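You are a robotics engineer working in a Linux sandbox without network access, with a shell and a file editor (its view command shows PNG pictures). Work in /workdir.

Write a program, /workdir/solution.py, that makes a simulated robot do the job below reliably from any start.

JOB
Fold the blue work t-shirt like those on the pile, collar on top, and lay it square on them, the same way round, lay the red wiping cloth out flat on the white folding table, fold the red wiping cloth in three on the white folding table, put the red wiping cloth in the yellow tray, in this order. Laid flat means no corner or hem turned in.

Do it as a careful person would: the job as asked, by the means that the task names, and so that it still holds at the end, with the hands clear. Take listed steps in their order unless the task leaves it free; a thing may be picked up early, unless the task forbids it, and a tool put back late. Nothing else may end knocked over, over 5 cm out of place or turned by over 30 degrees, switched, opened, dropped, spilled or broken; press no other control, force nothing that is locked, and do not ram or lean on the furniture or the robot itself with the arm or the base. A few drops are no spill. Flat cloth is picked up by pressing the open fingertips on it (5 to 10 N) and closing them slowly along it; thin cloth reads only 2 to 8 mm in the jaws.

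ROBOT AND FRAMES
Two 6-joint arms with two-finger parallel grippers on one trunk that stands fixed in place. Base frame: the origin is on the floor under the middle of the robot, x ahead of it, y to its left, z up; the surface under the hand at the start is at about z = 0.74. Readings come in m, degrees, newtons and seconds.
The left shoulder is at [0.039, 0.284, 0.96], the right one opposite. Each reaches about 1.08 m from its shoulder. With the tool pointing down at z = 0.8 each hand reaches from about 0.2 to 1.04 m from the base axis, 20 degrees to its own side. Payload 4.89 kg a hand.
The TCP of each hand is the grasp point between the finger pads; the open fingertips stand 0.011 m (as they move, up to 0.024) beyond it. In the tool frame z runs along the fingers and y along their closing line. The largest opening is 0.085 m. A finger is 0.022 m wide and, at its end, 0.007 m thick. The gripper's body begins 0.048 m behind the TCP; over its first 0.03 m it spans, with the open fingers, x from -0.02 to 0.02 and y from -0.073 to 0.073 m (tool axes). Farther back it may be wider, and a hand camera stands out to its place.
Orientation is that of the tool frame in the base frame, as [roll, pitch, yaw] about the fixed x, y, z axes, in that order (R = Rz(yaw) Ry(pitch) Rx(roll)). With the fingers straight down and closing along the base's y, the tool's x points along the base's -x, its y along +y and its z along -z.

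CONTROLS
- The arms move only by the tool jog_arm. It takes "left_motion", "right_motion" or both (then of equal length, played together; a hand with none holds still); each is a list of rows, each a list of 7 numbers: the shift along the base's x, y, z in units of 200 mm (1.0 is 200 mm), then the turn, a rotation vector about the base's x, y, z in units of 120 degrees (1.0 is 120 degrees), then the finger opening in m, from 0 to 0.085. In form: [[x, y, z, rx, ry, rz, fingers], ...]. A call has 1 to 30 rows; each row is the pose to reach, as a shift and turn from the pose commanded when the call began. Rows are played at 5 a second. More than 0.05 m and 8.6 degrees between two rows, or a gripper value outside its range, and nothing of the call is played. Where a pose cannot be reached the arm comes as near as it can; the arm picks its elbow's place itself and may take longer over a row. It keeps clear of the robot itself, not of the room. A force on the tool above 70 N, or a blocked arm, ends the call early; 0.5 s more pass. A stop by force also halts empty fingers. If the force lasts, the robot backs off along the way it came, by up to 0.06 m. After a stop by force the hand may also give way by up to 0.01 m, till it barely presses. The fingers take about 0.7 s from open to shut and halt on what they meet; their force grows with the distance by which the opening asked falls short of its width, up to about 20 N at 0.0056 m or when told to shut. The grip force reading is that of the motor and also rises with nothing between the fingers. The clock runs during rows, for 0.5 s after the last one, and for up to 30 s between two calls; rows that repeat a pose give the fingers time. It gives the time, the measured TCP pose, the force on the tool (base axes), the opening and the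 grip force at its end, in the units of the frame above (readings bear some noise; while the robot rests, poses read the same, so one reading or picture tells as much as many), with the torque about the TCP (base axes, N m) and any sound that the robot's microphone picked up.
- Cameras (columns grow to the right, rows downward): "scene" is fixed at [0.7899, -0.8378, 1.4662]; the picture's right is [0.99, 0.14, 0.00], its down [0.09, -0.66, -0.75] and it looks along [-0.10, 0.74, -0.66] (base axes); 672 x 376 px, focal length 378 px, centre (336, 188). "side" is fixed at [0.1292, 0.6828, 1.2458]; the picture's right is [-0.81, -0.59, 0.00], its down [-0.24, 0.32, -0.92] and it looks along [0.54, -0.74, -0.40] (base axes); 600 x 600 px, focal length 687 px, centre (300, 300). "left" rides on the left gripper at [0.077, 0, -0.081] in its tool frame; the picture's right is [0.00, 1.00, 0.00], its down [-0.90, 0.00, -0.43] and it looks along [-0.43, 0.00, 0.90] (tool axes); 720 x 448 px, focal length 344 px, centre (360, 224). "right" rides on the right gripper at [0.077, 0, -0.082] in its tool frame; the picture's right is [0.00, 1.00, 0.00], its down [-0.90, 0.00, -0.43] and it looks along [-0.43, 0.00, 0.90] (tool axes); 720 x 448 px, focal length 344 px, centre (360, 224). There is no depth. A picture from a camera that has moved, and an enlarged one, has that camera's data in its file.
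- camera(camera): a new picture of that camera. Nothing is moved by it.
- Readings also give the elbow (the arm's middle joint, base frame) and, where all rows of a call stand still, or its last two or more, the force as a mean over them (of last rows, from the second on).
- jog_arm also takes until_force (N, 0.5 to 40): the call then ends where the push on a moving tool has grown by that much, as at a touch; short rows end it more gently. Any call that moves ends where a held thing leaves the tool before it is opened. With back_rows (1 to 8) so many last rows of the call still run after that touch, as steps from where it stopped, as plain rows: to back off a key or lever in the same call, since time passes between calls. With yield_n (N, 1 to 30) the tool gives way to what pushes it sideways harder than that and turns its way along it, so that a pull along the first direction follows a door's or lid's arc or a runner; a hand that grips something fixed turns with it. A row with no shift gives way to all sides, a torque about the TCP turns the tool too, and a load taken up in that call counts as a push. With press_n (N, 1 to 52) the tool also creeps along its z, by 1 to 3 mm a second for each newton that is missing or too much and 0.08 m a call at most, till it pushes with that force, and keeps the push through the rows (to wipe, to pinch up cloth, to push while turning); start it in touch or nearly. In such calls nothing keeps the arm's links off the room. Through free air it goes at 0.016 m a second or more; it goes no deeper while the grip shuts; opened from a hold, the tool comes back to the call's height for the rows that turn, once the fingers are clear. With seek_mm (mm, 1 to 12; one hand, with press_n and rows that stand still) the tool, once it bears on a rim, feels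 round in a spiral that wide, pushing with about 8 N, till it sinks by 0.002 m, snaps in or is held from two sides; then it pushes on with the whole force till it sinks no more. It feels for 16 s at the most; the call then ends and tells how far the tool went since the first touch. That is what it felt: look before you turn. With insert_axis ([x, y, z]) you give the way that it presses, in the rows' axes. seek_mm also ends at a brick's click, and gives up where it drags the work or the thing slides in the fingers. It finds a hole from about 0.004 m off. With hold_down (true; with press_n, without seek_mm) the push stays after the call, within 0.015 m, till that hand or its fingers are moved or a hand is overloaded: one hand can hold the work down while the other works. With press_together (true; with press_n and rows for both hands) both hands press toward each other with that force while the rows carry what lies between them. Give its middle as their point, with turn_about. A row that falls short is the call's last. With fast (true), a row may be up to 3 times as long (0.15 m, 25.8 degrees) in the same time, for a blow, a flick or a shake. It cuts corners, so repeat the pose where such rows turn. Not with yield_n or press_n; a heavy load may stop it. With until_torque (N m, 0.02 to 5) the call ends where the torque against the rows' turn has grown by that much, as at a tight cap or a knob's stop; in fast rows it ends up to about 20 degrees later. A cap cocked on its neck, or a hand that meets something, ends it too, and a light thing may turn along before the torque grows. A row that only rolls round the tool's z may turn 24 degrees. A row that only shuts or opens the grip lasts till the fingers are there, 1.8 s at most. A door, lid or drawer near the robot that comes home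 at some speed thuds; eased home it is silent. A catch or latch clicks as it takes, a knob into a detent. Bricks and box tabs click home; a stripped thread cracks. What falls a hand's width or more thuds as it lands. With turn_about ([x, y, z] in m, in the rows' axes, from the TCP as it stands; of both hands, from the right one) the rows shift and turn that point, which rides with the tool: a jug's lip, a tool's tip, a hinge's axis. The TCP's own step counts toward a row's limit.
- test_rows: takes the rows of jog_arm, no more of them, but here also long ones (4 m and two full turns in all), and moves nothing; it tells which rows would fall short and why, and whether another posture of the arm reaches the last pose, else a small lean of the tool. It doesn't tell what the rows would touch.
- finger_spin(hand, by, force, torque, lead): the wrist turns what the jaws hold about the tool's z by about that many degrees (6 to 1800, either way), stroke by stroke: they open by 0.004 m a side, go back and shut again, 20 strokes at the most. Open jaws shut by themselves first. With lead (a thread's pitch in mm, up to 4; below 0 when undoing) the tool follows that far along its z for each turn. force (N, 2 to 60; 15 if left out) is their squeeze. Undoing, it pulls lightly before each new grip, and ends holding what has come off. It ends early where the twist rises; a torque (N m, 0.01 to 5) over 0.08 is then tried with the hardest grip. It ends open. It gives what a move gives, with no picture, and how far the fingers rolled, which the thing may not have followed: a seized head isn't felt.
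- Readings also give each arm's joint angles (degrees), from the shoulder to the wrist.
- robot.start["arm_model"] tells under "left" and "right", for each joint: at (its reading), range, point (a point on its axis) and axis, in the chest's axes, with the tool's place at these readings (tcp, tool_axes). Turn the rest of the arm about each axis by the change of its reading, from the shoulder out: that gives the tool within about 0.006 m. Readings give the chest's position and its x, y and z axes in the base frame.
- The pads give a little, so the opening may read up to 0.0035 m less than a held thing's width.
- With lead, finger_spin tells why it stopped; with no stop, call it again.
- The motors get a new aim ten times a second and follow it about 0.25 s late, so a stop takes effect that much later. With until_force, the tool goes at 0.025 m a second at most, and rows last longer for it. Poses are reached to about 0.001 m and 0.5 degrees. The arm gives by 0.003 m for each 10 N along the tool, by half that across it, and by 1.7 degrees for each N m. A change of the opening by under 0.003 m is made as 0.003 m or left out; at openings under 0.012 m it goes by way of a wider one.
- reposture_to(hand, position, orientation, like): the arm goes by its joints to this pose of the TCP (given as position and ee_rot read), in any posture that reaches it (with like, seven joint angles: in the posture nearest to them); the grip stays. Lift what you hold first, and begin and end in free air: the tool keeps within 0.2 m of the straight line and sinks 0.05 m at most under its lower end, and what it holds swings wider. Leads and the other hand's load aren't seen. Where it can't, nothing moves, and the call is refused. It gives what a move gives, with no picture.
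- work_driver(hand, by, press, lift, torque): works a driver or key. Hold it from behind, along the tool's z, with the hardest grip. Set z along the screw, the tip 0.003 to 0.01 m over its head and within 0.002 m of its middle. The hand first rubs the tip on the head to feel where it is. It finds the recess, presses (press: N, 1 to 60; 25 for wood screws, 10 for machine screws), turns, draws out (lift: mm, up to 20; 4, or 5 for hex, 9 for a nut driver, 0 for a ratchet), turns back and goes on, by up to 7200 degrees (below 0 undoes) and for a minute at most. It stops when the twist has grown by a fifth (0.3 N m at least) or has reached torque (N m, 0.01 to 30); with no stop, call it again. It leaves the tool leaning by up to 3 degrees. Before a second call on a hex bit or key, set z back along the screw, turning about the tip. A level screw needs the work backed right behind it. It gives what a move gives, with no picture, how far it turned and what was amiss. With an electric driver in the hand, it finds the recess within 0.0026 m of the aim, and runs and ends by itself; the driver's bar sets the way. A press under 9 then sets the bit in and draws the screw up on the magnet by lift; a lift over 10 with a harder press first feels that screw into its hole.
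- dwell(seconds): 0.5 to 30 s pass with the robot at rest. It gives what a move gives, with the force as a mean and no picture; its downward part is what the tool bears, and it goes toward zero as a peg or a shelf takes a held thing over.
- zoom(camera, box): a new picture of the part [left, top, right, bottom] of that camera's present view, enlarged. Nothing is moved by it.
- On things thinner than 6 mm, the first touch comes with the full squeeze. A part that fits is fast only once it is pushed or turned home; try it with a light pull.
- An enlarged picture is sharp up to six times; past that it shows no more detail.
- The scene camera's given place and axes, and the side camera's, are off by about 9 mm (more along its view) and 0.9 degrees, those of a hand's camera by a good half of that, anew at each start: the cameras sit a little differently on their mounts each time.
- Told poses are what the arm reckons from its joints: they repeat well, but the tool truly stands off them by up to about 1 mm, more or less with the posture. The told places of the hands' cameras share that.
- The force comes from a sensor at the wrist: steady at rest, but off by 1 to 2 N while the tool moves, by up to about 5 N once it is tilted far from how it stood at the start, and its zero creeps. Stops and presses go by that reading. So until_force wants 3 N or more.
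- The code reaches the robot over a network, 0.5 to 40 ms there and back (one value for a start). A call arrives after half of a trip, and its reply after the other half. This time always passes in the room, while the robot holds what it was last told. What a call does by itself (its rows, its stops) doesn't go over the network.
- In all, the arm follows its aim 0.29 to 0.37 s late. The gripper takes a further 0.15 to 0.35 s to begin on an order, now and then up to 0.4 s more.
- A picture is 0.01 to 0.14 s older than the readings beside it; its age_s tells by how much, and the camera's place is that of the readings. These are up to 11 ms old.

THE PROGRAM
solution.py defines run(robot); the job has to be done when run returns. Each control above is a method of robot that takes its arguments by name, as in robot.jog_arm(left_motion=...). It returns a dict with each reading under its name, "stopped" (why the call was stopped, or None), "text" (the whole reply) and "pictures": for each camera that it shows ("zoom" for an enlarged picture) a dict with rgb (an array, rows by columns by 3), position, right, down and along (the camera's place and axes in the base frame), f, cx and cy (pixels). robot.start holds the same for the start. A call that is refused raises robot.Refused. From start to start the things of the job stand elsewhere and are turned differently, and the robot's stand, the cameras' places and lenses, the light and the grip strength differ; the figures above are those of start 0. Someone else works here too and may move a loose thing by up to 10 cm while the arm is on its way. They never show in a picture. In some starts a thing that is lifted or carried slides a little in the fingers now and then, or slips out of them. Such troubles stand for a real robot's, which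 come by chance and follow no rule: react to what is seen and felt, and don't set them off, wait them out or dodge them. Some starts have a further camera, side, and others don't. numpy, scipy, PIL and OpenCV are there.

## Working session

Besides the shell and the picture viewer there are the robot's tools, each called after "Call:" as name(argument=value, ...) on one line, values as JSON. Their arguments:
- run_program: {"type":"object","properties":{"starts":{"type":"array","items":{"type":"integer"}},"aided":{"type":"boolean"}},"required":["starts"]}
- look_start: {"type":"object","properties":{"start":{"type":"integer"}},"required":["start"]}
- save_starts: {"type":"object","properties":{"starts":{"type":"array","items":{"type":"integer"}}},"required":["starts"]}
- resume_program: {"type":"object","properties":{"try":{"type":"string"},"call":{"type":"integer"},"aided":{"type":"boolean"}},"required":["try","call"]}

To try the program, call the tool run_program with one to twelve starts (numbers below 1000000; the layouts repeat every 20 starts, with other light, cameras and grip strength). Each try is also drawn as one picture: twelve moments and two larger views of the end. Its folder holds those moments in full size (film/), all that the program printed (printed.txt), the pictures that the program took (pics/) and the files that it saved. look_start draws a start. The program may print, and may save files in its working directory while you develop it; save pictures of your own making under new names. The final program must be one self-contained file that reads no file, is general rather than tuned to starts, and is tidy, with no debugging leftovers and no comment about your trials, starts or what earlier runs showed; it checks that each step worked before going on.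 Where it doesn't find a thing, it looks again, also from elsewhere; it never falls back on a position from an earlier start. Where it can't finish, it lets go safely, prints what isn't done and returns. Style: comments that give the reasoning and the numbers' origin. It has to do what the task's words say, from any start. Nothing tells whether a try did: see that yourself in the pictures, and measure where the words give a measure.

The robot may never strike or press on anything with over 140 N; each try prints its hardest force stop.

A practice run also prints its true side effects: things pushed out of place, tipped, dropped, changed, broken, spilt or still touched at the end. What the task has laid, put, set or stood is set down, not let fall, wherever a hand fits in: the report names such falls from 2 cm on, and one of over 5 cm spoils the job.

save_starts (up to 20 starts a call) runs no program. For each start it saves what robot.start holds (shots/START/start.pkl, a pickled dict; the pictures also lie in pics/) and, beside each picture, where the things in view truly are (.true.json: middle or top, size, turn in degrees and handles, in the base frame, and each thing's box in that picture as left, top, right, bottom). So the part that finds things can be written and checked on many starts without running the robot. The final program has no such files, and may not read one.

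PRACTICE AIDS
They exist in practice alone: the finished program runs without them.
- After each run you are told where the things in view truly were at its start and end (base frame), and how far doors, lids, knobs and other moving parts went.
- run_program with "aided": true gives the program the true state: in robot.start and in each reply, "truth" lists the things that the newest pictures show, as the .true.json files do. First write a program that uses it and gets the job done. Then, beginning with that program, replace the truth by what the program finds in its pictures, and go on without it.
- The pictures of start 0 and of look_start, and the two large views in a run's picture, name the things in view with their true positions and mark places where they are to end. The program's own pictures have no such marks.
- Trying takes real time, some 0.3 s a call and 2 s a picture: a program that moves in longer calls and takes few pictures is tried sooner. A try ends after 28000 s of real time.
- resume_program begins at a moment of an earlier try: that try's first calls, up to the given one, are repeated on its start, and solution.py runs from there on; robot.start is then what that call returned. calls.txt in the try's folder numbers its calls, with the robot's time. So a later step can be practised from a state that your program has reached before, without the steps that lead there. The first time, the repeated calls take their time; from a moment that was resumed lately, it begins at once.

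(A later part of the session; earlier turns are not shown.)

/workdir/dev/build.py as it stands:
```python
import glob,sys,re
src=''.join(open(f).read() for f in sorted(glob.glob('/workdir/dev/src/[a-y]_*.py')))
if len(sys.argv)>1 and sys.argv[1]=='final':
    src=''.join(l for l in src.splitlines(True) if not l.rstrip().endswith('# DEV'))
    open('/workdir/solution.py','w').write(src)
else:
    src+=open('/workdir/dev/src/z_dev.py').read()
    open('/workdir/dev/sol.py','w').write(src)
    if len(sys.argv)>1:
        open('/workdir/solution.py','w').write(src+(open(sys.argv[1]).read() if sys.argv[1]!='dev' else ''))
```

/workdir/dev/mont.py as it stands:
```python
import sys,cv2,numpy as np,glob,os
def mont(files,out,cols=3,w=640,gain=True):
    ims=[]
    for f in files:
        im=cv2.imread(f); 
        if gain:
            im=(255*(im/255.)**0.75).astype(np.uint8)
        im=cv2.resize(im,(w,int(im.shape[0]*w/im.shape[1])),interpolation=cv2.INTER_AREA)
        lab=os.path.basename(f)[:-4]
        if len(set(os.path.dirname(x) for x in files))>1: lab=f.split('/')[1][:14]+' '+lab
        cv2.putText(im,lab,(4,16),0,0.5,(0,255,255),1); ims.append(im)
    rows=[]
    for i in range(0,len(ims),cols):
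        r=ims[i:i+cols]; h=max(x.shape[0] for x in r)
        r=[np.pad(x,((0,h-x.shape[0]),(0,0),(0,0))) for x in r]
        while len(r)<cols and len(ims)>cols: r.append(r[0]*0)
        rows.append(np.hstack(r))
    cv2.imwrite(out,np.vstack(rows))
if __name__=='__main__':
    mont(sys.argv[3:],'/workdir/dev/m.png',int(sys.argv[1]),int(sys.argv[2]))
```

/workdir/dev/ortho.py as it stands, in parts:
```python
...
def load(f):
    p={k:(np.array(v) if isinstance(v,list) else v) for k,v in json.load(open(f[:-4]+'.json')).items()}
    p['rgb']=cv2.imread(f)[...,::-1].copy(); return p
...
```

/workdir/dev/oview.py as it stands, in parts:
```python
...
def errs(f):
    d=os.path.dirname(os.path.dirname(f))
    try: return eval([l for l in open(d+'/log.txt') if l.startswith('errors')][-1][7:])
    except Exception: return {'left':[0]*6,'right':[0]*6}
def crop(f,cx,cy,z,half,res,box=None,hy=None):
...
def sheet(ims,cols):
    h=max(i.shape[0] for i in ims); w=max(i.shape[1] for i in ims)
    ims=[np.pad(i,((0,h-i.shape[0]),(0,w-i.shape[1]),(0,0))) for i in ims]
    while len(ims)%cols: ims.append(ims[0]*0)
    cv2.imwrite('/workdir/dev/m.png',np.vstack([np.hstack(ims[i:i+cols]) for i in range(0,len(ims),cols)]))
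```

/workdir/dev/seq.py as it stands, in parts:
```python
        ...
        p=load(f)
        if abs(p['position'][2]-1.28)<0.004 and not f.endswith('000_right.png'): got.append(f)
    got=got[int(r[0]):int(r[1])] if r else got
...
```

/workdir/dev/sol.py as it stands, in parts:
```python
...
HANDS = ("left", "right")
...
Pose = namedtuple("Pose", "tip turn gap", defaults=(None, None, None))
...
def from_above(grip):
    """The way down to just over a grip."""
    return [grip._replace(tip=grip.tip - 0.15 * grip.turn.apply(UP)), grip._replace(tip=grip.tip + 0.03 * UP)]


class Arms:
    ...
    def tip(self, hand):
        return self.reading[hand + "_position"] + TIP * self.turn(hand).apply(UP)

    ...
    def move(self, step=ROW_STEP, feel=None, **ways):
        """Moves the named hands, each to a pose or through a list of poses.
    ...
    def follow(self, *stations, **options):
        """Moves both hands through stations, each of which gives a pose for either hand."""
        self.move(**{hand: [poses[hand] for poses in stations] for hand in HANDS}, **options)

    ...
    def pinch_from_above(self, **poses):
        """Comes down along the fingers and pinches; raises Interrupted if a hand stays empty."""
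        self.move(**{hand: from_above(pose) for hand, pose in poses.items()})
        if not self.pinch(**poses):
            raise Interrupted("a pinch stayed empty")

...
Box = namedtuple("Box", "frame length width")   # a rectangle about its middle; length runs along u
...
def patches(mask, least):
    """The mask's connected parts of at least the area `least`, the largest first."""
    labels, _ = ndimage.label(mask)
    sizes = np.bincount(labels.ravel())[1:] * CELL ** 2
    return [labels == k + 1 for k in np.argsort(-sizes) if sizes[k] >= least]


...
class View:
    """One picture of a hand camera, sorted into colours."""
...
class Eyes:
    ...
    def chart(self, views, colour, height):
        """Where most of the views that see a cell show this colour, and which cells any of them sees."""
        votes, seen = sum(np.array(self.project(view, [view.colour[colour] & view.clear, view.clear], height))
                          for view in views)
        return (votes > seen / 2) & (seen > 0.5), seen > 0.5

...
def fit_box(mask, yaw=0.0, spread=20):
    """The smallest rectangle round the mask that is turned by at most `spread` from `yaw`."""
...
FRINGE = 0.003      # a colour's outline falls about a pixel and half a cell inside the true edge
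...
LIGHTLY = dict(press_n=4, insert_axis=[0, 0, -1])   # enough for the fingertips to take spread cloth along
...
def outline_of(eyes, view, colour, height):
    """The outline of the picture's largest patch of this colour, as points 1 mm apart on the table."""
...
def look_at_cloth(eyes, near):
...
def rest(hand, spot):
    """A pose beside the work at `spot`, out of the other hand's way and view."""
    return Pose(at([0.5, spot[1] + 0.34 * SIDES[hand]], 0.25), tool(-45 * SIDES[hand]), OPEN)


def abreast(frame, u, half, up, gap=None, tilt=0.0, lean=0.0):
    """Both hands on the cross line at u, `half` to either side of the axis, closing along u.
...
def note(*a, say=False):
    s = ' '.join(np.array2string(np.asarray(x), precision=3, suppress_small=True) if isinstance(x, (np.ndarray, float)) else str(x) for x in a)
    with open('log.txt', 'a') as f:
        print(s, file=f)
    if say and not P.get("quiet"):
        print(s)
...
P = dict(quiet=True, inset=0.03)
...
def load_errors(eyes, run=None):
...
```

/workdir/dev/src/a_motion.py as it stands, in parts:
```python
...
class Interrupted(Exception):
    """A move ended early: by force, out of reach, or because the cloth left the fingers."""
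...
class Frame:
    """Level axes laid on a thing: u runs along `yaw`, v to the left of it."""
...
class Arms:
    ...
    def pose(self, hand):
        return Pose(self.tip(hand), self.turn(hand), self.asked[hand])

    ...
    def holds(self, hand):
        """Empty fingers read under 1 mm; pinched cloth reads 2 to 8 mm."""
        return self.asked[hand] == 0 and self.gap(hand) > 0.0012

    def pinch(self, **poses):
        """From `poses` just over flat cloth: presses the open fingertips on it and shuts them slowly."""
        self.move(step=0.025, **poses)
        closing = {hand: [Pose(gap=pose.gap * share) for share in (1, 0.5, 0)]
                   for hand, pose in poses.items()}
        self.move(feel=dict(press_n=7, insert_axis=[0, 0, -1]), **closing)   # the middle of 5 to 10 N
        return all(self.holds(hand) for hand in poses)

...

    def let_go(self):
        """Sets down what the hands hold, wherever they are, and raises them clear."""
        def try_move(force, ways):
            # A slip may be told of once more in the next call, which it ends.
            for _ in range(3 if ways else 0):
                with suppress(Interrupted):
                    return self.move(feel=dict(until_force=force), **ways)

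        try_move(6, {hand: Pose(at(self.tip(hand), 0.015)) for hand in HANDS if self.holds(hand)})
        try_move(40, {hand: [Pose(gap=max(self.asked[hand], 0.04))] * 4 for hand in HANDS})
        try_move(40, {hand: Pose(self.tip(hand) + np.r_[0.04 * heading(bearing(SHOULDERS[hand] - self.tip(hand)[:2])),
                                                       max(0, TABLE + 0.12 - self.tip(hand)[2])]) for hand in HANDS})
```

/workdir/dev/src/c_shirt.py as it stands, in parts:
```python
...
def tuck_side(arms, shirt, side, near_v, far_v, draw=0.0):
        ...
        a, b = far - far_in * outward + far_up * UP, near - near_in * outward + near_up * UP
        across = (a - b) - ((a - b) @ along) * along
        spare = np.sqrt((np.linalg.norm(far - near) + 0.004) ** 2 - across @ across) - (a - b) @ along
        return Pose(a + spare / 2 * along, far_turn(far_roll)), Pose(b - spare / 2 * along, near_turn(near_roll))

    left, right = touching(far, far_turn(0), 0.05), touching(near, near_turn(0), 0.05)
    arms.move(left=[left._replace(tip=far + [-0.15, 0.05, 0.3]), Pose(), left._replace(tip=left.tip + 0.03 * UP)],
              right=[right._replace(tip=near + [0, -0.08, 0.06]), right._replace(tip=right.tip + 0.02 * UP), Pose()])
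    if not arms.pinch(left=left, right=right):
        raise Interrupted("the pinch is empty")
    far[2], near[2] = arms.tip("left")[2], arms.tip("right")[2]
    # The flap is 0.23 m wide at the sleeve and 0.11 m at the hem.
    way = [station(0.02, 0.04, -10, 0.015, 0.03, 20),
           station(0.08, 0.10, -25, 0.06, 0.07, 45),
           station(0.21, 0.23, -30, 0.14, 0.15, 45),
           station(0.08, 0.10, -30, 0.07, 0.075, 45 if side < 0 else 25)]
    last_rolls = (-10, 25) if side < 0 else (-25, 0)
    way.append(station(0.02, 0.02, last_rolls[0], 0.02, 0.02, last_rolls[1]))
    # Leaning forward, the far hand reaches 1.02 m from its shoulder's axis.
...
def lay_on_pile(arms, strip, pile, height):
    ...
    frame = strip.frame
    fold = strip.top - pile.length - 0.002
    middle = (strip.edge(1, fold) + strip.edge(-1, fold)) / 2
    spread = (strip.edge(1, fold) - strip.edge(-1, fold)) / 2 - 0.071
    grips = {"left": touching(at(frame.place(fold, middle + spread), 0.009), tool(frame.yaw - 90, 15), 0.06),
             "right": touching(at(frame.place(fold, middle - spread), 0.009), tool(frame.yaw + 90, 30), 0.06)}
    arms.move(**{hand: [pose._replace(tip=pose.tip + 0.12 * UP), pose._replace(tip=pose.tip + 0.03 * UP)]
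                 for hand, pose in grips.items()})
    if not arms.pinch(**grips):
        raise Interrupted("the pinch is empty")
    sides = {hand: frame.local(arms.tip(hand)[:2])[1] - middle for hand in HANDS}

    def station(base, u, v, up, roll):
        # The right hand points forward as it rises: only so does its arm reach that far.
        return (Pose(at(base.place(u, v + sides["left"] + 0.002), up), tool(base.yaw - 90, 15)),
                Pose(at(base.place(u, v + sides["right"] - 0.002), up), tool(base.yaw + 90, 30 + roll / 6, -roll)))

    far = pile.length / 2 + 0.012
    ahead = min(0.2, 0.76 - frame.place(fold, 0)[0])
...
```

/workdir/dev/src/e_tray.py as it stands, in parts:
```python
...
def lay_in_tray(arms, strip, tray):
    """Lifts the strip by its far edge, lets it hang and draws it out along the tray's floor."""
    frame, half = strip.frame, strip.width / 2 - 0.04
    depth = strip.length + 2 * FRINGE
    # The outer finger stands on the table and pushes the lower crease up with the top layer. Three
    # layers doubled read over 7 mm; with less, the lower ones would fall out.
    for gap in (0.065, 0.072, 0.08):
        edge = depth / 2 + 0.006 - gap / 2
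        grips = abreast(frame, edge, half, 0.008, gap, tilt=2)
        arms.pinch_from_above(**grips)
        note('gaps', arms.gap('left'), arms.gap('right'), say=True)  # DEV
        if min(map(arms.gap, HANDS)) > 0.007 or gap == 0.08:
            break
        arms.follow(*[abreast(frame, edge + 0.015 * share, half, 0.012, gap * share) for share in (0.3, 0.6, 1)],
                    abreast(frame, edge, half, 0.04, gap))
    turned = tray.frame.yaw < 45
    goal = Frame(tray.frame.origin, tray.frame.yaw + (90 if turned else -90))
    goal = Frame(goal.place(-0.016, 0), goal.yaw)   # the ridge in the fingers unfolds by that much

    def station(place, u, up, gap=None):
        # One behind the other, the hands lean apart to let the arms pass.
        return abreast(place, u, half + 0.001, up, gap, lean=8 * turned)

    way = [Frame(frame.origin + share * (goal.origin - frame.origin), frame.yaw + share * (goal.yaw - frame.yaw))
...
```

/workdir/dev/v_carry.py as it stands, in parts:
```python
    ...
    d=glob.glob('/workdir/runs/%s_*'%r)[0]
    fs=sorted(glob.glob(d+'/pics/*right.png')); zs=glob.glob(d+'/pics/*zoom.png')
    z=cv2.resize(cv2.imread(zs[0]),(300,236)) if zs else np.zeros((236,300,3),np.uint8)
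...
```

```bash
cd /workdir; ls dev; cat dev/t_corn.py | head -50; for s in 25 26 31 33 34; do echo $s; grep -n "press_n': 7\|^gaps" runs/072_start$s/log.txt | grep -B1 gaps | cut -c1-210; done
```

```text
__pycache__
build.py
cl.py
cl.sh
e1.py
e10.py
e11.py
e12.py
e13.py
e2.py
e3.py
e4.py
e4lib.py
e5.py
e6.py
e7.py
e8.py
e9.py
exp_fold1.py
lib.py
m.png
m1.png
meas.py
mont.py
ortho.py
oview.py
packs.py
s1.py
scenes0.png
scenes1.png
seq.py
sides.png
sol.py
src
src_bak1
src_bak2
src_bak3
src_bak4
t_cal.py
t_col.py
t_corn.py
t_edge.py
t_pair.py
t_pile.py
t_reach.py
v_carry.py
var
import sys,glob; sys.path.insert(0,'/workdir/dev')
from oview import *
import sol
class E: pass
def show(f,res=0.0009,half=0.2):
    p=load(f); h=f[:-4].split('_')[-1]; v=sol.View(h,p); e=E(); e.error={k:np.array(x) for k,x in errs(f).items()}
    o=sol.outline_of(e,v,'red',0.003); c=(o.max(0)+o.min(0))/2
    im=crop(f,c[0],c[1],0.743,half,res)
    px=lambda q:(int(round((half-(q[1]-c[1]))/res)),int(round((half-(q[0]-c[0]))/res)))
    for i,k in enumerate(sol.corners_of(o)):
        cv2.line(im,px(k.point),px(k.point+0.03*k.inward),(0,255,0),1)
        q=px(k.point-0.012*k.inward)
        cv2.putText(im,'%.1f'%k.doubt,(max(0,q[0]-10),q[1]+4),0,0.38,(120,0,0),1)
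    cs=sol.corners_of(o); sol.note=lambda *a,**k:print(f[-30:],*a)
    pr=sol.best_hem(sol.Cloth(None,None,len(o)/1000,cs,1),c)
    if pr: cv2.line(im,px(pr[0].point),px(pr[1].point),(255,255,0),1)
    return im
if __name__=='__main__':
    sheet([show(f,float(sys.argv[2]),float(sys.argv[3])) for f in sys.argv[4:]],int(sys.argv[1]))
25
132:242.6 real  38 rows  3 l [0.481 0.157 0.742] err 0.003 F [0.7, -0.5, 7.0] gap 0.0074 r [ 0.478 -0.031  0.742] err 0.001 F [0.7, 1.0, 6.6] gap 0.0070 {'press_n': 7, 'insert_axis': [0, 0, -1]}  
133:gaps 0.007 0.007
137:250.4 real  14 rows  3 l [0.478 0.155 0.743] err 0.005 F [0.6, -4.4, 7.0] gap 0.0070 r [ 0.474 -0.03   0.743] err 0.004 F [-0.9, 3.8, 6.6] gap 0.0043 {'press_n': 7, 'insert_axis': [0, 0, -1]}  
138:gaps 0.007 0.004
142:258.4 real  13 rows  3 l [0.474 0.157 0.744] err 0.008 F [1.2, 0.3, 7.3] gap 0.0082 r [ 0.47  -0.031  0.741] err 0.004 F [-0.6, 1.0, 6.5] gap 0.0133 {'press_n': 7, 'insert_axis': [0, 0, -1]}  
143:gaps 0.008 0.013
26
92:168.7 real  14 rows  3 l [0.47  0.152 0.743] err 0.002 F [0.8, -1.6, 7.1] gap 0.0073 r [ 0.485 -0.033  0.742] err 0.000 F [-1.6, -0.3, 7.0] gap 0.0081 {'press_n': 7, 'insert_axis': [0, 0, -1]}  
93:gaps 0.007 0.008
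31
90:167.4 real  12 rows  3 l [0.483 0.155 0.742] err 0.003 F [0.5, -1.9, 7.1] gap 0.0075 r [ 0.485 -0.031  0.742] err 0.002 F [-0.2, 1.1, 7.1] gap 0.0029 {'press_n': 7, 'insert_axis': [0, 0, -1]}  
91:gaps 0.007 0.003
95:175.1 real  14 rows  3 l [0.48  0.154 0.743] err 0.003 F [0.7, -1.8, 6.7] gap 0.0072 r [ 0.482 -0.032  0.743] err 0.004 F [1.4, 2.6, 5.7] gap 0.0056 {'press_n': 7, 'insert_axis': [0, 0, -1]}  
96:gaps 0.007 0.006
100:187.2 real  31 rows  3 l [0.476 0.154 0.744] err 0.008 F [-0.6, -3.6, 8.0] gap 0.0068 r [ 0.478 -0.032  0.742] err 0.006 F [0.8, 2.6, 6.1] gap 0.0140 {'press_n': 7, 'insert_axis': [0, 0, -1]}  
101:gaps 0.007 0.014
--
331:657.1 real  24 rows  3 l [0.476 0.153 0.743] err 0.002 F [0.3, -0.4, 5.1] gap 0.0040 r [ 0.491 -0.04   0.742] err 0.001 F [0.0, 1.1, 7.2] gap 0.0032 {'press_n': 7, 'insert_axis': [0, 0, -1]}  
332:gaps 0.004 0.003
336:664.9 real  15 rows  3 l [0.473 0.153 0.743] err 0.005 F [1.3, -2.7, 7.3] gap 0.0056 r [ 0.487 -0.04   0.742] err 0.004 F [0.4, 1.9, 8.8] gap 0.0160 {'press_n': 7, 'insert_axis': [0, 0, -1]}  
337:gaps 0.006 0.016
341:672.8 real  12 rows  3 l [0.467 0.152 0.741] err 0.006 F [0.0, -1.0, 3.7] gap 0.0160 r [ 0.483 -0.04   0.741] err 0.006 F [-1.9, 2.1, 7.0] gap 0.0052 {'press_n': 7, 'insert_axis': [0, 0, -1]}  
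342:gaps 0.016 0.005
--
618:1137.1 real  31 rows  3 l [0.48  0.152 0.743] err 0.003 F [1.3, -4.6, 5.7] gap 0.0040 r [ 0.483 -0.039  0.742] err 0.002 F [-1.4, 4.1, 7.1] gap 0.0085 {'press_n': 7, 'insert_axis': [0, 0, -1]}  
619:gaps 0.004 0.009
623:1145.4 real  16 rows  3 l [0.477 0.153 0.742] err 0.004 F [-1.0, 0.6, 8.1] gap 0.0085 r [ 0.479 -0.04   0.743] err 0.004 F [-1.6, -0.3, 8.1] gap 0.0120 {'press_n': 7, 'insert_axis': [0, 0, -1]}  
624:gaps 0.009 0.012
33
113:221.3 real  26 rows  3 l [0.486 0.137 0.742] err 0.002 F [1.9, 0.4, 6.1] gap 0.0044 r [ 0.48  -0.051  0.742] err 0.002 F [-1.4, 2.0, 7.5] gap 0.0077 {'press_n': 7, 'insert_axis': [0, 0, -1]}  
114:gaps 0.004 0.008
118:232.3 real  32 rows  3 l [0.482 0.136 0.742] err 0.004 F [0.8, 0.0, 7.7] gap 0.0064 r [ 0.477 -0.05   0.743] err 0.005 F [-0.9, 2.6, 6.4] gap 0.0068 {'press_n': 7, 'insert_axis': [0, 0, -1]}  
119:gaps 0.006 0.007
123:243.6 real  28 rows  3 l [0.476 0.137 0.743] err 0.008 F [0.4, 0.6, 5.7] gap 0.0077 r [ 0.473 -0.05   0.742] err 0.006 F [1.7, -1.1, 6.7] gap 0.0068 {'press_n': 7, 'insert_axis': [0, 0, -1]}  
124:gaps 0.008 0.007
34
111:205.3 real  11 rows  3 l [0.572 0.149 0.742] err 0.002 F [0.4, -0.2, 6.4] gap 0.0065 r [ 0.571 -0.037  0.743] err 0.002 F [-0.6, 1.2, 6.2] gap 0.0072 {'press_n': 7, 'insert_axis': [0, 0, -1]}  
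112:gaps 0.006 0.007
116:216.2 real  23 rows  3 l [0.568 0.149 0.742] err 0.004 F [-1.8, -1.3, 8.6] gap 0.0027 r [ 0.568 -0.037  0.743] err 0.005 F [-0.1, 2.0, 6.5] gap 0.0125 {'press_n': 7, 'insert_axis': [0, 0, -1]}  
117:gaps 0.003 0.013
121:224.7 real  16 rows  3 l [0.564 0.148 0.743] err 0.007 F [0.3, -1.8, 7.6] gap 0.0072 r [ 0.565 -0.036  0.742] err 0.007 F [0.4, 0.6, 8.0] gap 0.0110 {'press_n': 7, 'insert_axis': [0, 0, -1]}  
122:gaps 0.007 0.011
```

```bash
cd /workdir; cat dev/v_carry.py | head -120; cat > dev/strips.py <<'E'
"""strips.py RUN...: the strip before the carry and in the tray"""
import sys,glob,re; sys.path.insert(0,'/workdir/dev')
from oview import *
import sol
class E: pass
ims=[]
for d in sys.argv[2:]:
    got=[f for f in sorted(glob.glob(d+'/pics/*right.png')) if abs(load(f)['position'][2]-1.28)<0.004 and not f.endswith('000_right.png')]
    kinds=[l for l in open(d+'/log.txt') if re.match(r'(cloth|tray) \[|gaps',l)]
    looks=[]; first=None
    for l in kinds:
        if l.startswith('gaps'):
            if first is None: first=len(looks)-1
        else: looks.append(l)
    if first is None: continue
    cl=[k for k,l in enumerate(looks) if l.startswith('cloth')]
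    after=[k for k in cl if k>first]
    for k in [first]+after[:1]:
        c=np.array(list(map(float,re.match(r'cloth \[ *([-\d.]+) +([-\d.]+)',looks[k]).groups())))
        # the picture whose red patch is nearest that place, from index k on
        for f in got[k:]:
            p=load(f); v=sol.View('right',p); e=E(); e.error={h:np.array(x) for h,x in errs(f).items()}
            o=sol.outline_of(e,v,'red',0.003)
            if o is not None and np.linalg.norm((o.max(0)+o.min(0))/2-c)<0.02: break
        im=crop(f,c[0],c[1],0.745,0.17,0.0009 if len(sys.argv)<7 else 0.0013); cv2.putText(im,d[-7:],(3,14),0,0.5,(0,255,255),1); ims.append(im)
sheet(ims,int(sys.argv[1]))
E
python3 dev/strips.py 6 runs/072_start*
```

```text
import sys,glob; sys.path.insert(0,'/workdir/dev')
from oview import *
import cv2, numpy as np
rows=[]
for r in sys.argv[1:]:
    d=glob.glob('/workdir/runs/%s_*'%r)[0]
    fs=sorted(glob.glob(d+'/pics/*right.png')); zs=glob.glob(d+'/pics/*zoom.png')
    z=cv2.resize(cv2.imread(zs[0]),(300,236)) if zs else np.zeros((236,300,3),np.uint8)
    a=crop(fs[-1],0.615,0,0.745,0.1,0.0011,hy=0.165)[:,:300]
    rows.append(np.vstack([z,np.pad(a,((0,0),(0,300-a.shape[1]),(0,0)))]))
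cv2.imwrite('/workdir/dev/m.png',np.hstack(rows))
```

View /workdir/dev/m.png

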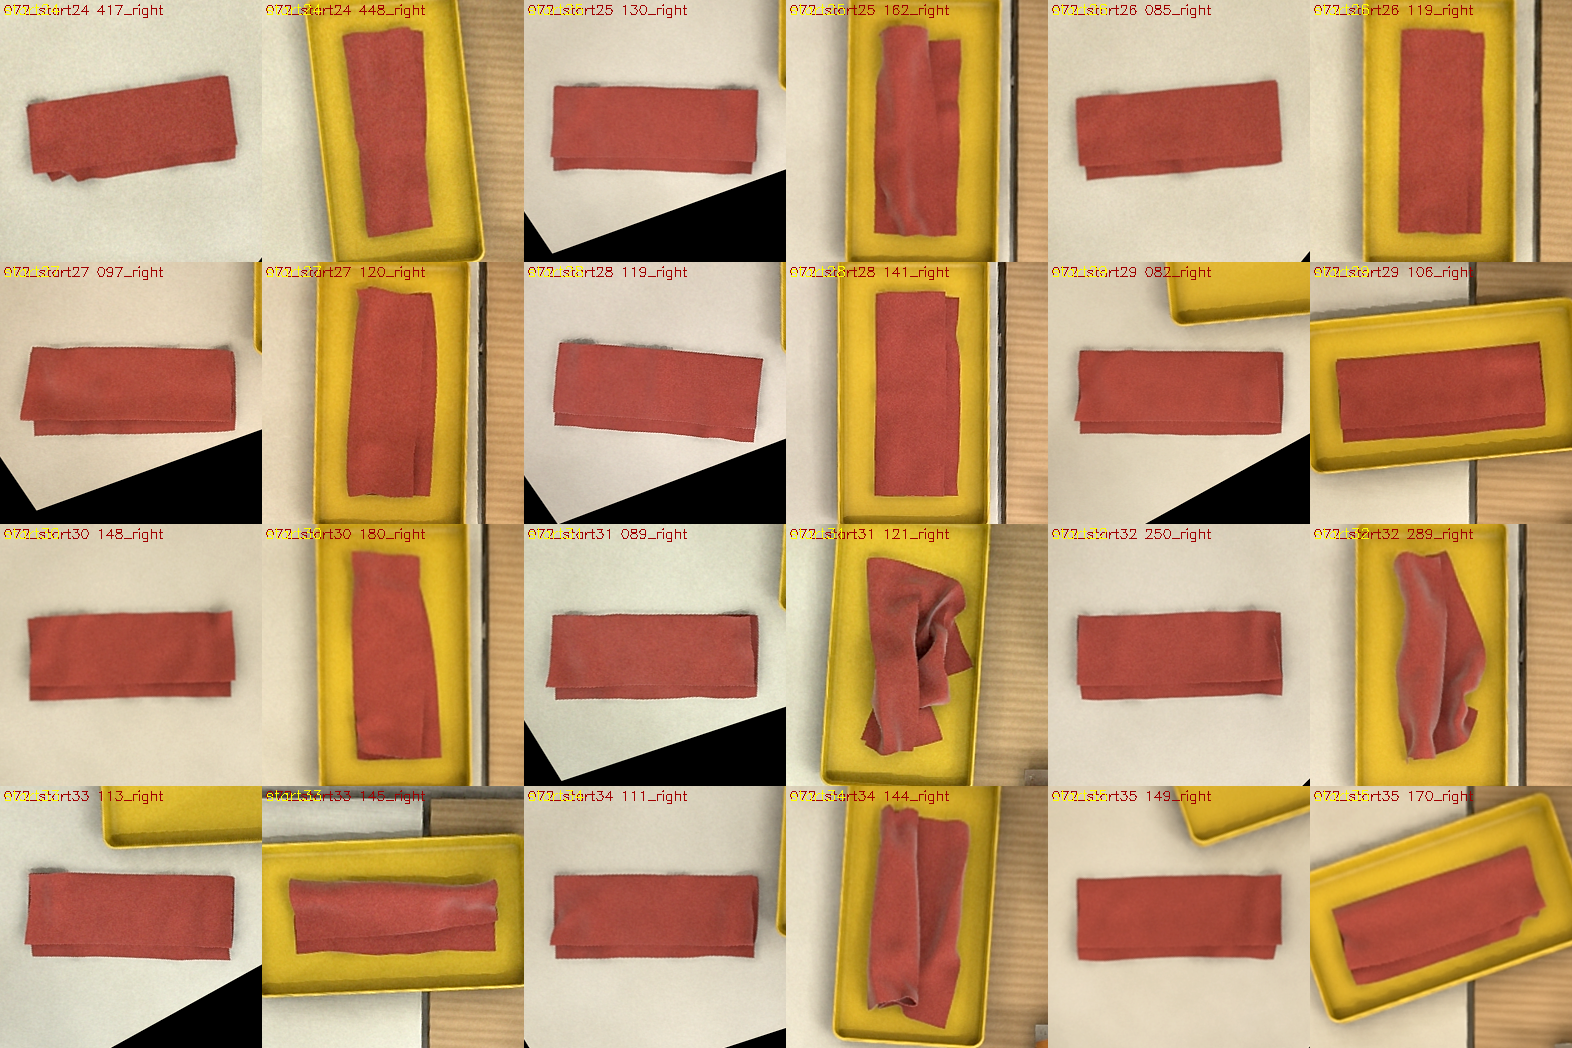

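```bash
cd /workdir; for s in 31 33; do grep -n "press_n.: 7\|press_n=7" runs/072_start$s/calls.txt | cut -c1-60,200-330 | head -8; done; sed -n 70,82p runs/072_start31/calls.txt | cut -c1-140; sed -n 84,92p runs/072_start31/log.txt | cut -c1-260; ls runs/072_start31/pics | grep side | head -2;  ls runs/072_start33/pics | grep side | head -2
```

```text
70 158.3 s camera
71 163.1 s jog_arm
72 164.1 s jog_arm
73 167.4 s jog_arm
74 168.8 s jog_arm
75 170.7 s jog_arm
76 171.7 s jog_arm
77 175.1 s jog_arm
78 176.4 s jog_arm
79 178.2 s jog_arm
80 179.2 s jog_arm
81 187.2 s jog_arm
82 192.8 s jog_arm
   TRUTH yellow tr centre [0.684, -0.21, 0.755] yaw -94.0
tray [ 0.683 -0.211] -4. 0.349 0.19
158.3 real   3 rows 10 r [0.474 0.088 1.157] err 0.000 F [-1.2, -0.5, 0.3] gap 0.0848   
cloth [0.452 0.061] area 0.0288 box 0.5 0.111 0.268 fill 0.962 shade 0 corners 0.5 0.6 0.7 2.3
163.1 real   4 rows 20 l [0.483 0.155 0.771] err 0.001 F [-0.2, -0.2, -0.1] gap 0.0653 r [ 0.485 -0.034  0.77 ] err 0.001 F [-0.2, -0.1, 0.5] gap 0.0653   
164.1 real   1 rows  2 l [0.483 0.156 0.74 ] err 0.001 F [0.4, -0.3, -0.9] gap 0.0653 r [ 0.485 -0.032  0.741] err 0.001 F [-0.1, -0.6, 0.5] gap 0.0653   
167.4 real  12 rows  3 l [0.483 0.155 0.742] err 0.003 F [0.5, -1.9, 7.1] gap 0.0075 r [ 0.485 -0.031  0.742] err 0.002 F [-0.2, 1.1, 7.1] gap 0.0029 {'press_n': 7, 'insert_axis': [0, 0, -1]}  
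gaps 0.007 0.003
168.8 real   5 rows  4 l [0.482 0.156 0.77 ] err 0.003 F [0.9, 0.3, -1.3] gap 0.0653 r [ 0.485 -0.035  0.769] err 0.004 F [-0.4, -0.1, 0.0] gap 0.0653   
000_side.json
000_side.png
000_side.json
000_side.png
```

```bash
cd /workdir/dev; cat > e11.py <<'E'

@guarded
def run(arms, eyes):
    load_errors(eyes); P['quiet'] = False
    strip = look_at_cloth(eyes, np.array([0.452, 0.061])).box
    frame, half = strip.frame, strip.width / 2 - 0.04
    depth = strip.length + 2 * FRINGE
    gap = 0.065
    edge = depth / 2 + 0.006 - gap / 2
    grips = abreast(frame, edge, half, 0.008, gap, tilt=2)
    arms.move(**{hand: from_above(pose) for hand, pose in grips.items()})
    arms.move(step=0.025, **grips)
    def pics():
        for h in HANDS: arms.robot.zoom(camera=h, box=[180, 200, 540, 424])
    pics()
    for gs in ([0.065]*3, [0.045], [0.025], [0.0]):
        arms.move(feel=dict(press_n=7, insert_axis=[0, 0, -1]), **{h: [Pose(gap=g) for g in gs] for h in HANDS})
        pics()
E
python3 build.py e11.py
```

```text
(no output)
```

Call:
resume_program(try="072_start31", call=70, aided=true)

```text
start 31: the program ran to its end; ended at 171 s after 18 calls; force stops 0; side effects: wiper is still touched; picture: runs/073_start31/film.png
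truly, at the start (base frame, m): blue work t-shirt middle [0.568, 0.16, 0.742], its own corners (two of the hem, then the upper outer ends) [[0.201, 0.409, 0.742], [0.201, -0.089, 0.742], [0.75, -0.202, 0.741], [0.75, 0.522, 0.741]], the middle of its top edge [0.882, 0.16, 0.742], 100% lying open; red wiping cloth middle [0.433, -0.21, 0.756], its own corners [[0.372, -0.156, 0.741], [0.326, -0.246, 0.741], [0.564, -0.249, 0.741], [0.429, -0.102, 0.741]], 34% lying open; white folding table top [0.555, 0.162, 0.74], turned 90.0 degrees; wiper tray top [0.735, -0.417, 0.744], turned -94.0 degrees; yellow tray middle [0.735, -0.417, 0.755], turned -94.0 degrees
truly, at the end (base frame, m): blue work t-shirt middle [0.76, 0.563, 0.78], its own corners (two of the hem, then the upper outer ends) [[0.722, 0.525, 0.741], [0.783, 0.608, 0.741], [0.809, 0.558, 0.741], [0.662, 0.671, 0.741]], the middle of its top edge [0.829, 0.58, 0.742], 14% lying open; red wiping cloth middle [0.469, 0.063, 0.748], its own corners [[0.417, 0.195, 0.741], [0.423, -0.071, 0.741], [0.493, -0.062, 0.754], [0.493, 0.195, 0.751]], 28% lying open; white folding table top [0.555, 0.162, 0.74], turned 90.0 degrees; wiper tray top [0.684, -0.21, 0.744], turned -94.0 degrees; yellow tray middle [0.684, -0.21, 0.755], turned -94.0 degrees
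cloth [0.452 0.06 ] area 0.0288 box 0. 0.11 0.27 fill 0.97 shade 0 corners 0.8 0.8 0.9 2.1
```

```bash
cd /workdir; cut -c1-220 runs/073_start31/log.txt | grep -v TRUTH; python3 dev/mont.py 4 400 runs/073_start31/pics/*zoom.png
```

```text
159.3 real 396 rows  2 r [0.474 0.088 1.157] err 0.001 F [-1.1, -0.8, -0.1] gap 0.0848   
cloth [0.452 0.06 ] area 0.0288 box 0. 0.11 0.27 fill 0.97 shade 0 corners 0.8 0.8 0.9 2.1
164.1 real   6 rows 20 l [0.483 0.154 0.77 ] err 0.001 F [0.2, -0.3, -0.9] gap 0.0660 r [ 0.482 -0.035  0.771] err 0.001 F [-0.1, 0.0, 0.6] gap 0.0657   
165.1 real   1 rows  2 l [0.483 0.155 0.741] err 0.000 F [0.4, -0.2, -0.8] gap 0.0660 r [ 0.484 -0.036  0.741] err 0.001 F [0.0, -0.6, 0.4] gap 0.0657   
166.3 real   5 rows  3 l [0.483 0.155 0.735] err 0.006 F [-0.3, 0.1, 2.6] gap 0.0664 r [ 0.484 -0.036  0.735] err 0.006 F [-0.1, -0.4, 3.3] gap 0.0660 {'press_n': 7, 'insert_axis': [0, 0, -1]}  
167.7 real   7 rows  1 l [0.483 0.155 0.739] err 0.004 F [-1.8, -1.1, 8.5] gap 0.0464 r [ 0.483 -0.035  0.738] err 0.004 F [-1.8, -0.9, 8.1] gap 0.0464 {'press_n': 7, 'insert_axis': [0, 0, -1]}  
169.8 real  11 rows  1 l [0.483 0.155 0.742] err 0.003 F [-1.7, 0.2, 9.2] gap 0.0252 r [ 0.484 -0.035  0.741] err 0.003 F [-2.0, -0.1, 7.6] gap 0.0256 {'press_n': 7, 'insert_axis': [0, 0, -1]}  
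171.4 real  10 rows  1 l [0.484 0.155 0.742] err 0.002 F [1.0, -1.6, 6.6] gap 0.0072 r [ 0.485 -0.034  0.742] err 0.002 F [-0.3, 1.9, 9.0] gap 0.0085 {'press_n': 7, 'insert_axis': [0, 0, -1]}  
errors {'left': [-0.00146, 0.00025, -0.0004, 0.00409, 0.00551, 0.0061], 'right': [-0.00557, 0.00117, -0.01684, 0.00041, 0.00753, 0.00309]}
```

View /workdir/dev/m.png

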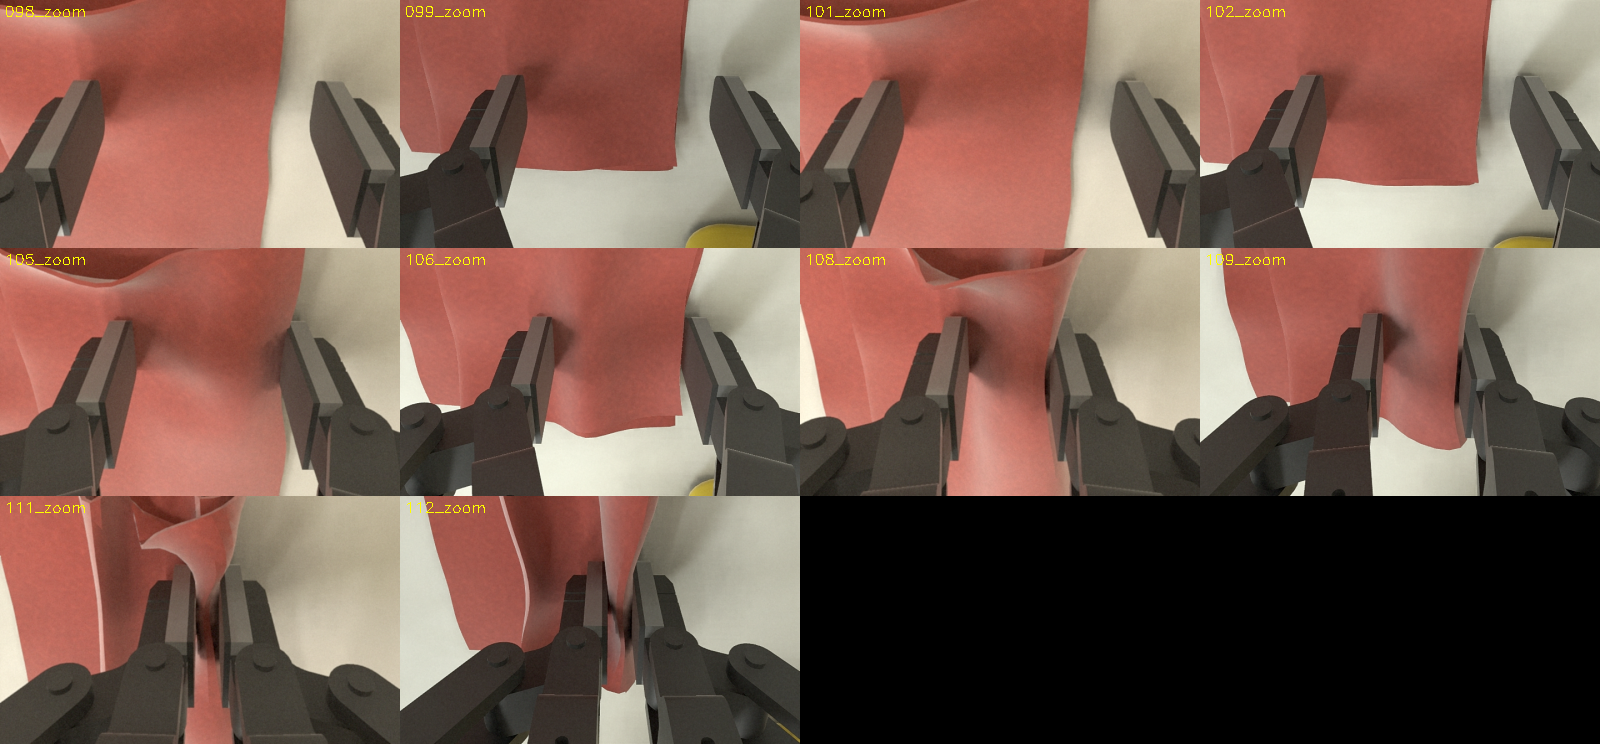

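```bash
cd /workdir/dev; cat > e11.py <<'E'

@guarded
def run(arms, eyes):
    load_errors(eyes); P['quiet'] = False
    view = View('right', arms.robot.start['pictures']['right'])
    mask, seen = eyes.chart([view], 'red', 0.003)
    strip = fit_box(patches(ndimage.binary_fill_holes(mask), 0)[0], 0, 45)
    frame, half = strip.frame, strip.width / 2 - 0.04
    depth = strip.length + 2 * FRINGE
    gap = 0.065
    edge = depth / 2 + 0.006 - gap / 2
    grips = abreast(frame, edge, half, 0.008, gap, tilt=2)
    arms.pinch_from_above(**grips)
    print(arms.gap('left'), arms.gap('right'))
    def pics():
        for h in HANDS: arms.robot.zoom(camera=h, box=[180, 200, 540, 424])
    pics()
    arms.follow(abreast(frame, edge, half, 0.02)); pics()
    print(arms.gap('left'), arms.gap('right'))
    arms.follow(abreast(frame, edge-0.02, half, 0.07)); pics()
    print(arms.gap('left'), arms.gap('right'))
E
python3 build.py e11.py
```

```text
(no output)
```

Call:
resume_program(try="072_start31", call=70, aided=true)

```text
start 31: the program ran to its end; ended at 170 s after 11 calls; force stops 0; side effects: wiper is still touched; picture: runs/074_start31/film.png
truly, at the start (base frame, m): blue work t-shirt middle [0.568, 0.16, 0.742], its own corners (two of the hem, then the upper outer ends) [[0.201, 0.409, 0.742], [0.201, -0.089, 0.742], [0.75, -0.202, 0.741], [0.75, 0.522, 0.741]], the middle of its top edge [0.882, 0.16, 0.742], 100% lying open; red wiping cloth middle [0.433, -0.21, 0.756], its own corners [[0.372, -0.156, 0.741], [0.326, -0.246, 0.741], [0.564, -0.249, 0.741], [0.429, -0.102, 0.741]], 34% lying open; white folding table top [0.555, 0.162, 0.74], turned 90.0 degrees; wiper tray top [0.735, -0.417, 0.744], turned -94.0 degrees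; yellow tray middle [0.735, -0.417, 0.755], turned -94.0 degrees
truly, at the end (base frame, m): blue work t-shirt middle [0.76, 0.563, 0.78], its own corners (two of the hem, then the upper outer ends) [[0.722, 0.525, 0.741], [0.783, 0.608, 0.741], [0.809, 0.558, 0.741], [0.662, 0.671, 0.741]], the middle of its top edge [0.829, 0.58, 0.742], 14% lying open; red wiping cloth middle [0.457, 0.065, 0.79], its own corners [[0.456, 0.202, 0.741], [0.415, -0.055, 0.741], [0.465, -0.05, 0.848], [0.472, 0.194, 0.819]], 21% lying open; white folding table top [0.555, 0.162, 0.74], turned 90.0 degrees; wiper tray top [0.684, -0.21, 0.744], turned -94.0 degrees; yellow tray middle [0.684, -0.21, 0.755], turned -94.0 degrees
0.0085 0.0044
0.0081 0.0036
0.0081 0.0036
```

```bash
cd /workdir; cut -c1-220 runs/074_start31/log.txt | grep -v TRUTH | head -4; python3 dev/mont.py 4 400 runs/074_start31/pics/*zoom.png
```

```text
163.0 real   5 rows 20 l [0.483 0.155 0.771] err 0.000 F [-0.4, -0.2, -0.2] gap 0.0660 r [ 0.483 -0.034  0.771] err 0.001 F [-0.3, -0.2, 0.5] gap 0.0660   
164.0 real   1 rows  2 l [0.483 0.155 0.74 ] err 0.001 F [0.1, -0.2, -0.8] gap 0.0660 r [ 0.483 -0.033  0.741] err 0.000 F [0.0, -0.4, 0.8] gap 0.0660   
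167.2 real  15 rows  3 l [0.484 0.155 0.742] err 0.002 F [0.2, -1.3, 7.2] gap 0.0085 r [ 0.484 -0.032  0.743] err 0.002 F [-0.8, 1.7, 7.4] gap 0.0044 {'press_n': 7, 'insert_axis': [0, 0, -1]}  
168.6 real  10 rows  1 l [0.483 0.155 0.757] err 0.003 F [-0.1, -1.3, -1.4] gap 0.0081 r [ 0.483 -0.033  0.757] err 0.003 F [-0.2, 1.3, 0.2] gap 0.0036   
```

View /workdir/dev/m.png

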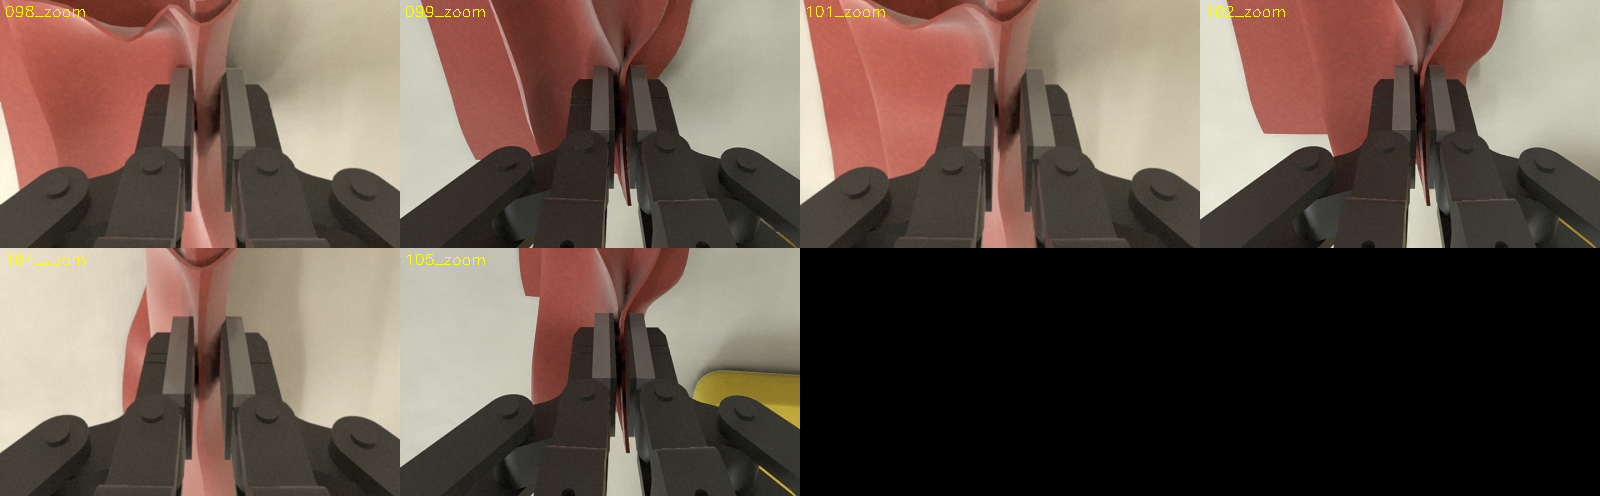

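```bash
cd /workdir/dev; cat > e11.py <<'E'

@guarded
def run(arms, eyes):
    load_errors(eyes); P['quiet'] = False
    view = View('right', arms.robot.start['pictures']['right'])
    mask, seen = eyes.chart([view], 'red', 0.003)
    strip = fit_box(patches(ndimage.binary_fill_holes(mask), 0)[0], 0, 45)
    frame, half = strip.frame, strip.width / 2 - 0.04
    depth = strip.length + 2 * FRINGE
    gap = 0.065
    edge = depth / 2 + 0.006 - gap / 2
    grips = abreast(frame, edge, half, 0.008, gap, tilt=2)
    arms.move(**{hand: from_above(pose) for hand, pose in grips.items()})
    arms.move(step=0.025, **grips)
    arms.move(feel=dict(press_n=7, insert_axis=[0, 0, -1]), **{h: [Pose(gap=g) for g in [gap]+list(np.linspace(gap, 0.015, 6))+[0]] for h in HANDS})
    print(arms.gap('left'), arms.gap('right'))
    arms.follow(abreast(frame, edge, half, 0.02), abreast(frame, edge-0.02, half, 0.07))
    print(arms.gap('left'), arms.gap('right'))
E
python3 build.py e11.py
```

```text
(no output)
```

Call:
resume_program(try="072_start31", call=70, aided=true)

```text
start 31: the program ran to its end; ended at 170 s after 4 calls; force stops 0; side effects: wiper is still touched; picture: runs/075_start31/film.png
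truly, at the start (base frame, m): blue work t-shirt middle [0.568, 0.16, 0.742], its own corners (two of the hem, then the upper outer ends) [[0.201, 0.409, 0.742], [0.201, -0.089, 0.742], [0.75, -0.202, 0.741], [0.75, 0.522, 0.741]], the middle of its top edge [0.882, 0.16, 0.742], 100% lying open; red wiping cloth middle [0.433, -0.21, 0.756], its own corners [[0.372, -0.156, 0.741], [0.326, -0.246, 0.741], [0.564, -0.249, 0.741], [0.429, -0.102, 0.741]], 34% lying open; white folding table top [0.555, 0.162, 0.74], turned 90.0 degrees; wiper tray top [0.735, -0.417, 0.744], turned -94.0 degrees; yellow tray middle [0.735, -0.417, 0.755], turned -94.0 degrees
truly, at the end (base frame, m): blue work t-shirt middle [0.76, 0.563, 0.78], its own corners (two of the hem, then the upper outer ends) [[0.722, 0.525, 0.741], [0.783, 0.608, 0.741], [0.809, 0.558, 0.741], [0.662, 0.671, 0.741]], the middle of its top edge [0.829, 0.58, 0.742], 14% lying open; red wiping cloth middle [0.458, 0.062, 0.796], its own corners [[0.432, 0.193, 0.741], [0.451, -0.072, 0.742], [0.471, -0.065, 0.816], [0.471, 0.195, 0.818]], 14% lying open; white folding table top [0.555, 0.162, 0.74], turned 90.0 degrees; wiper tray top [0.684, -0.21, 0.744], turned -94.0 degrees; yellow tray middle [0.684, -0.21, 0.755], turned -94.0 degrees
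0.0072 0.0072
0.0072 0.0068
```

```bash
cd /workdir/dev; python3 - <<'E'
p='src/a_motion.py'; s=open(p).read()
a=s.index('    def pinch(self, **poses):'); b=s.index('    def let_go')
s=s[:a]+'''    def pinch(self, stages=2, **poses):
        """From `poses` just over flat cloth: presses the open fingertips on it and shuts them in stages."""
        self.move(step=0.025, **poses)
        closing = {hand: [Pose(gap=gap) for gap in np.linspace(pose.gap, 0, stages + 1)] for hand, pose in poses.items()}
        self.move(feel=dict(press_n=7, insert_axis=[0, 0, -1]), **closing)   # the middle of 5 to 10 N
        if not all(self.holds(hand) for hand in poses):
            raise Interrupted("a pinch stayed empty")

    def pinch_from_above(self, stages=2, **poses):
        """Comes down along the fingers and pinches."""
        self.move(**{hand: from_above(pose) for hand, pose in poses.items()})
        self.pinch(stages, **poses)

'''+s[b:]
open(p,'w').write(s)
p='src/c_shirt.py'; s=open(p).read()
s=s.replace('''    if not arms.pinch(left=left, right=right):
        raise Interrupted("the pinch is empty")
''','''    arms.pinch(left=left, right=right)
''').replace('''    if not arms.pinch(**grips):
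        raise Interrupted("the pinch is empty")
''','''    arms.pinch(**grips)
''')
open(p,'w').write(s)
p='src/e_tray.py'; s=open(p).read()
a=s.index('    # The outer finger stands on the table and pushes'); b=s.index('    turned = tray.frame.yaw < 45')
s=s[:a]+'''    # The outer finger stands on the table, 6 mm off the strip, and pushes the lower crease up with the top layer.
    gap = 0.065
    edge = depth / 2 + 0.006 - gap / 2
    grips = abreast(frame, edge, half, 0.008, gap, tilt=2)
    arms.pinch_from_above(P.get('stages', 5), **grips)
    note('gaps', arms.gap('left'), arms.gap('right'), say=True)  # DEV
    for hand in HANDS:
        # Three layers doubled read about 7 mm; with under 5.5 the lower ones would fall out.
        if arms.gap(hand) < 0.0055:
            arms.move(feel=LIGHTLY, **{hand: [Pose(gap=gap * share) for share in np.linspace(0.25, 1, 6)]})
            arms.pinch(5, **{hand: grips[hand]})
            note('gaps', arms.gap('left'), arms.gap('right'), say=True)  # DEV
'''+s[b:]
open(p,'w').write(s)
E
cat > e11.py <<'E'

@guarded
def run(arms, eyes):
    load_errors(eyes); P['quiet'] = False; P['stages'] = 2
    view = View('right', arms.robot.start['pictures']['right'])
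    mask, seen = eyes.chart([view], 'red', 0.003)
    strip = fit_box(patches(ndimage.binary_fill_holes(mask), 0)[0], 0, 45)
    tray = Box(Frame([0.683, -0.211], -4), 0.349, 0.19)
    lay_in_tray(arms, strip, tray)
    arms.move(left=rest('left', np.array([0.55, 0.0])))
    look_at_cloth(eyes, tray.frame.origin)
E
python3 build.py e11.py
```

```text
(no output)
```

Call:
resume_program(try="072_start31", call=70, aided=true)

```text
start 31: the program ran to its end; ended at 200 s after 13 calls; force stops 0; side effects: none; picture: runs/076_start31/film.png
truly, at the start (base frame, m): blue work t-shirt middle [0.568, 0.16, 0.742], its own corners (two of the hem, then the upper outer ends) [[0.201, 0.409, 0.742], [0.201, -0.089, 0.742], [0.75, -0.202, 0.741], [0.75, 0.522, 0.741]], the middle of its top edge [0.882, 0.16, 0.742], 100% lying open; red wiping cloth middle [0.433, -0.21, 0.756], its own corners [[0.372, -0.156, 0.741], [0.326, -0.246, 0.741], [0.564, -0.249, 0.741], [0.429, -0.102, 0.741]], 34% lying open; white folding table top [0.555, 0.162, 0.74], turned 90.0 degrees; wiper tray top [0.735, -0.417, 0.744], turned -94.0 degrees; yellow tray middle [0.735, -0.417, 0.755], turned -94.0 degrees
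truly, at the end (base frame, m): blue work t-shirt middle [0.76, 0.563, 0.78], its own corners (two of the hem, then the upper outer ends) [[0.722, 0.525, 0.741], [0.783, 0.608, 0.741], [0.809, 0.558, 0.741], [0.662, 0.671, 0.741]], the middle of its top edge [0.829, 0.58, 0.742], 14% lying open; red wiping cloth middle [0.66, -0.218, 0.753], its own corners [[0.527, -0.241, 0.745], [0.635, -0.209, 0.745], [0.805, -0.179, 0.745], [0.554, -0.148, 0.747]], 36% lying open; white folding table top [0.555, 0.162, 0.74], turned 90.0 degrees; wiper tray top [0.684, -0.21, 0.744], turned -94.0 degrees; folded blue t-shirt middle [0.4, 0.606, 0.769], turned -87.0 degrees; folded blue t-shirt middle [0.406, 0.613, 0.75], turned -89.0 degrees; yellow tray middle [0.684, -0.21, 0.755], turned -94.0 degrees
gaps 0.009 0.003
gaps 0.008 0.006
cloth [ 0.669 -0.228] area 0.0259 box -7. 0.267 0.128 fill 0.76 shade 0 corners
```

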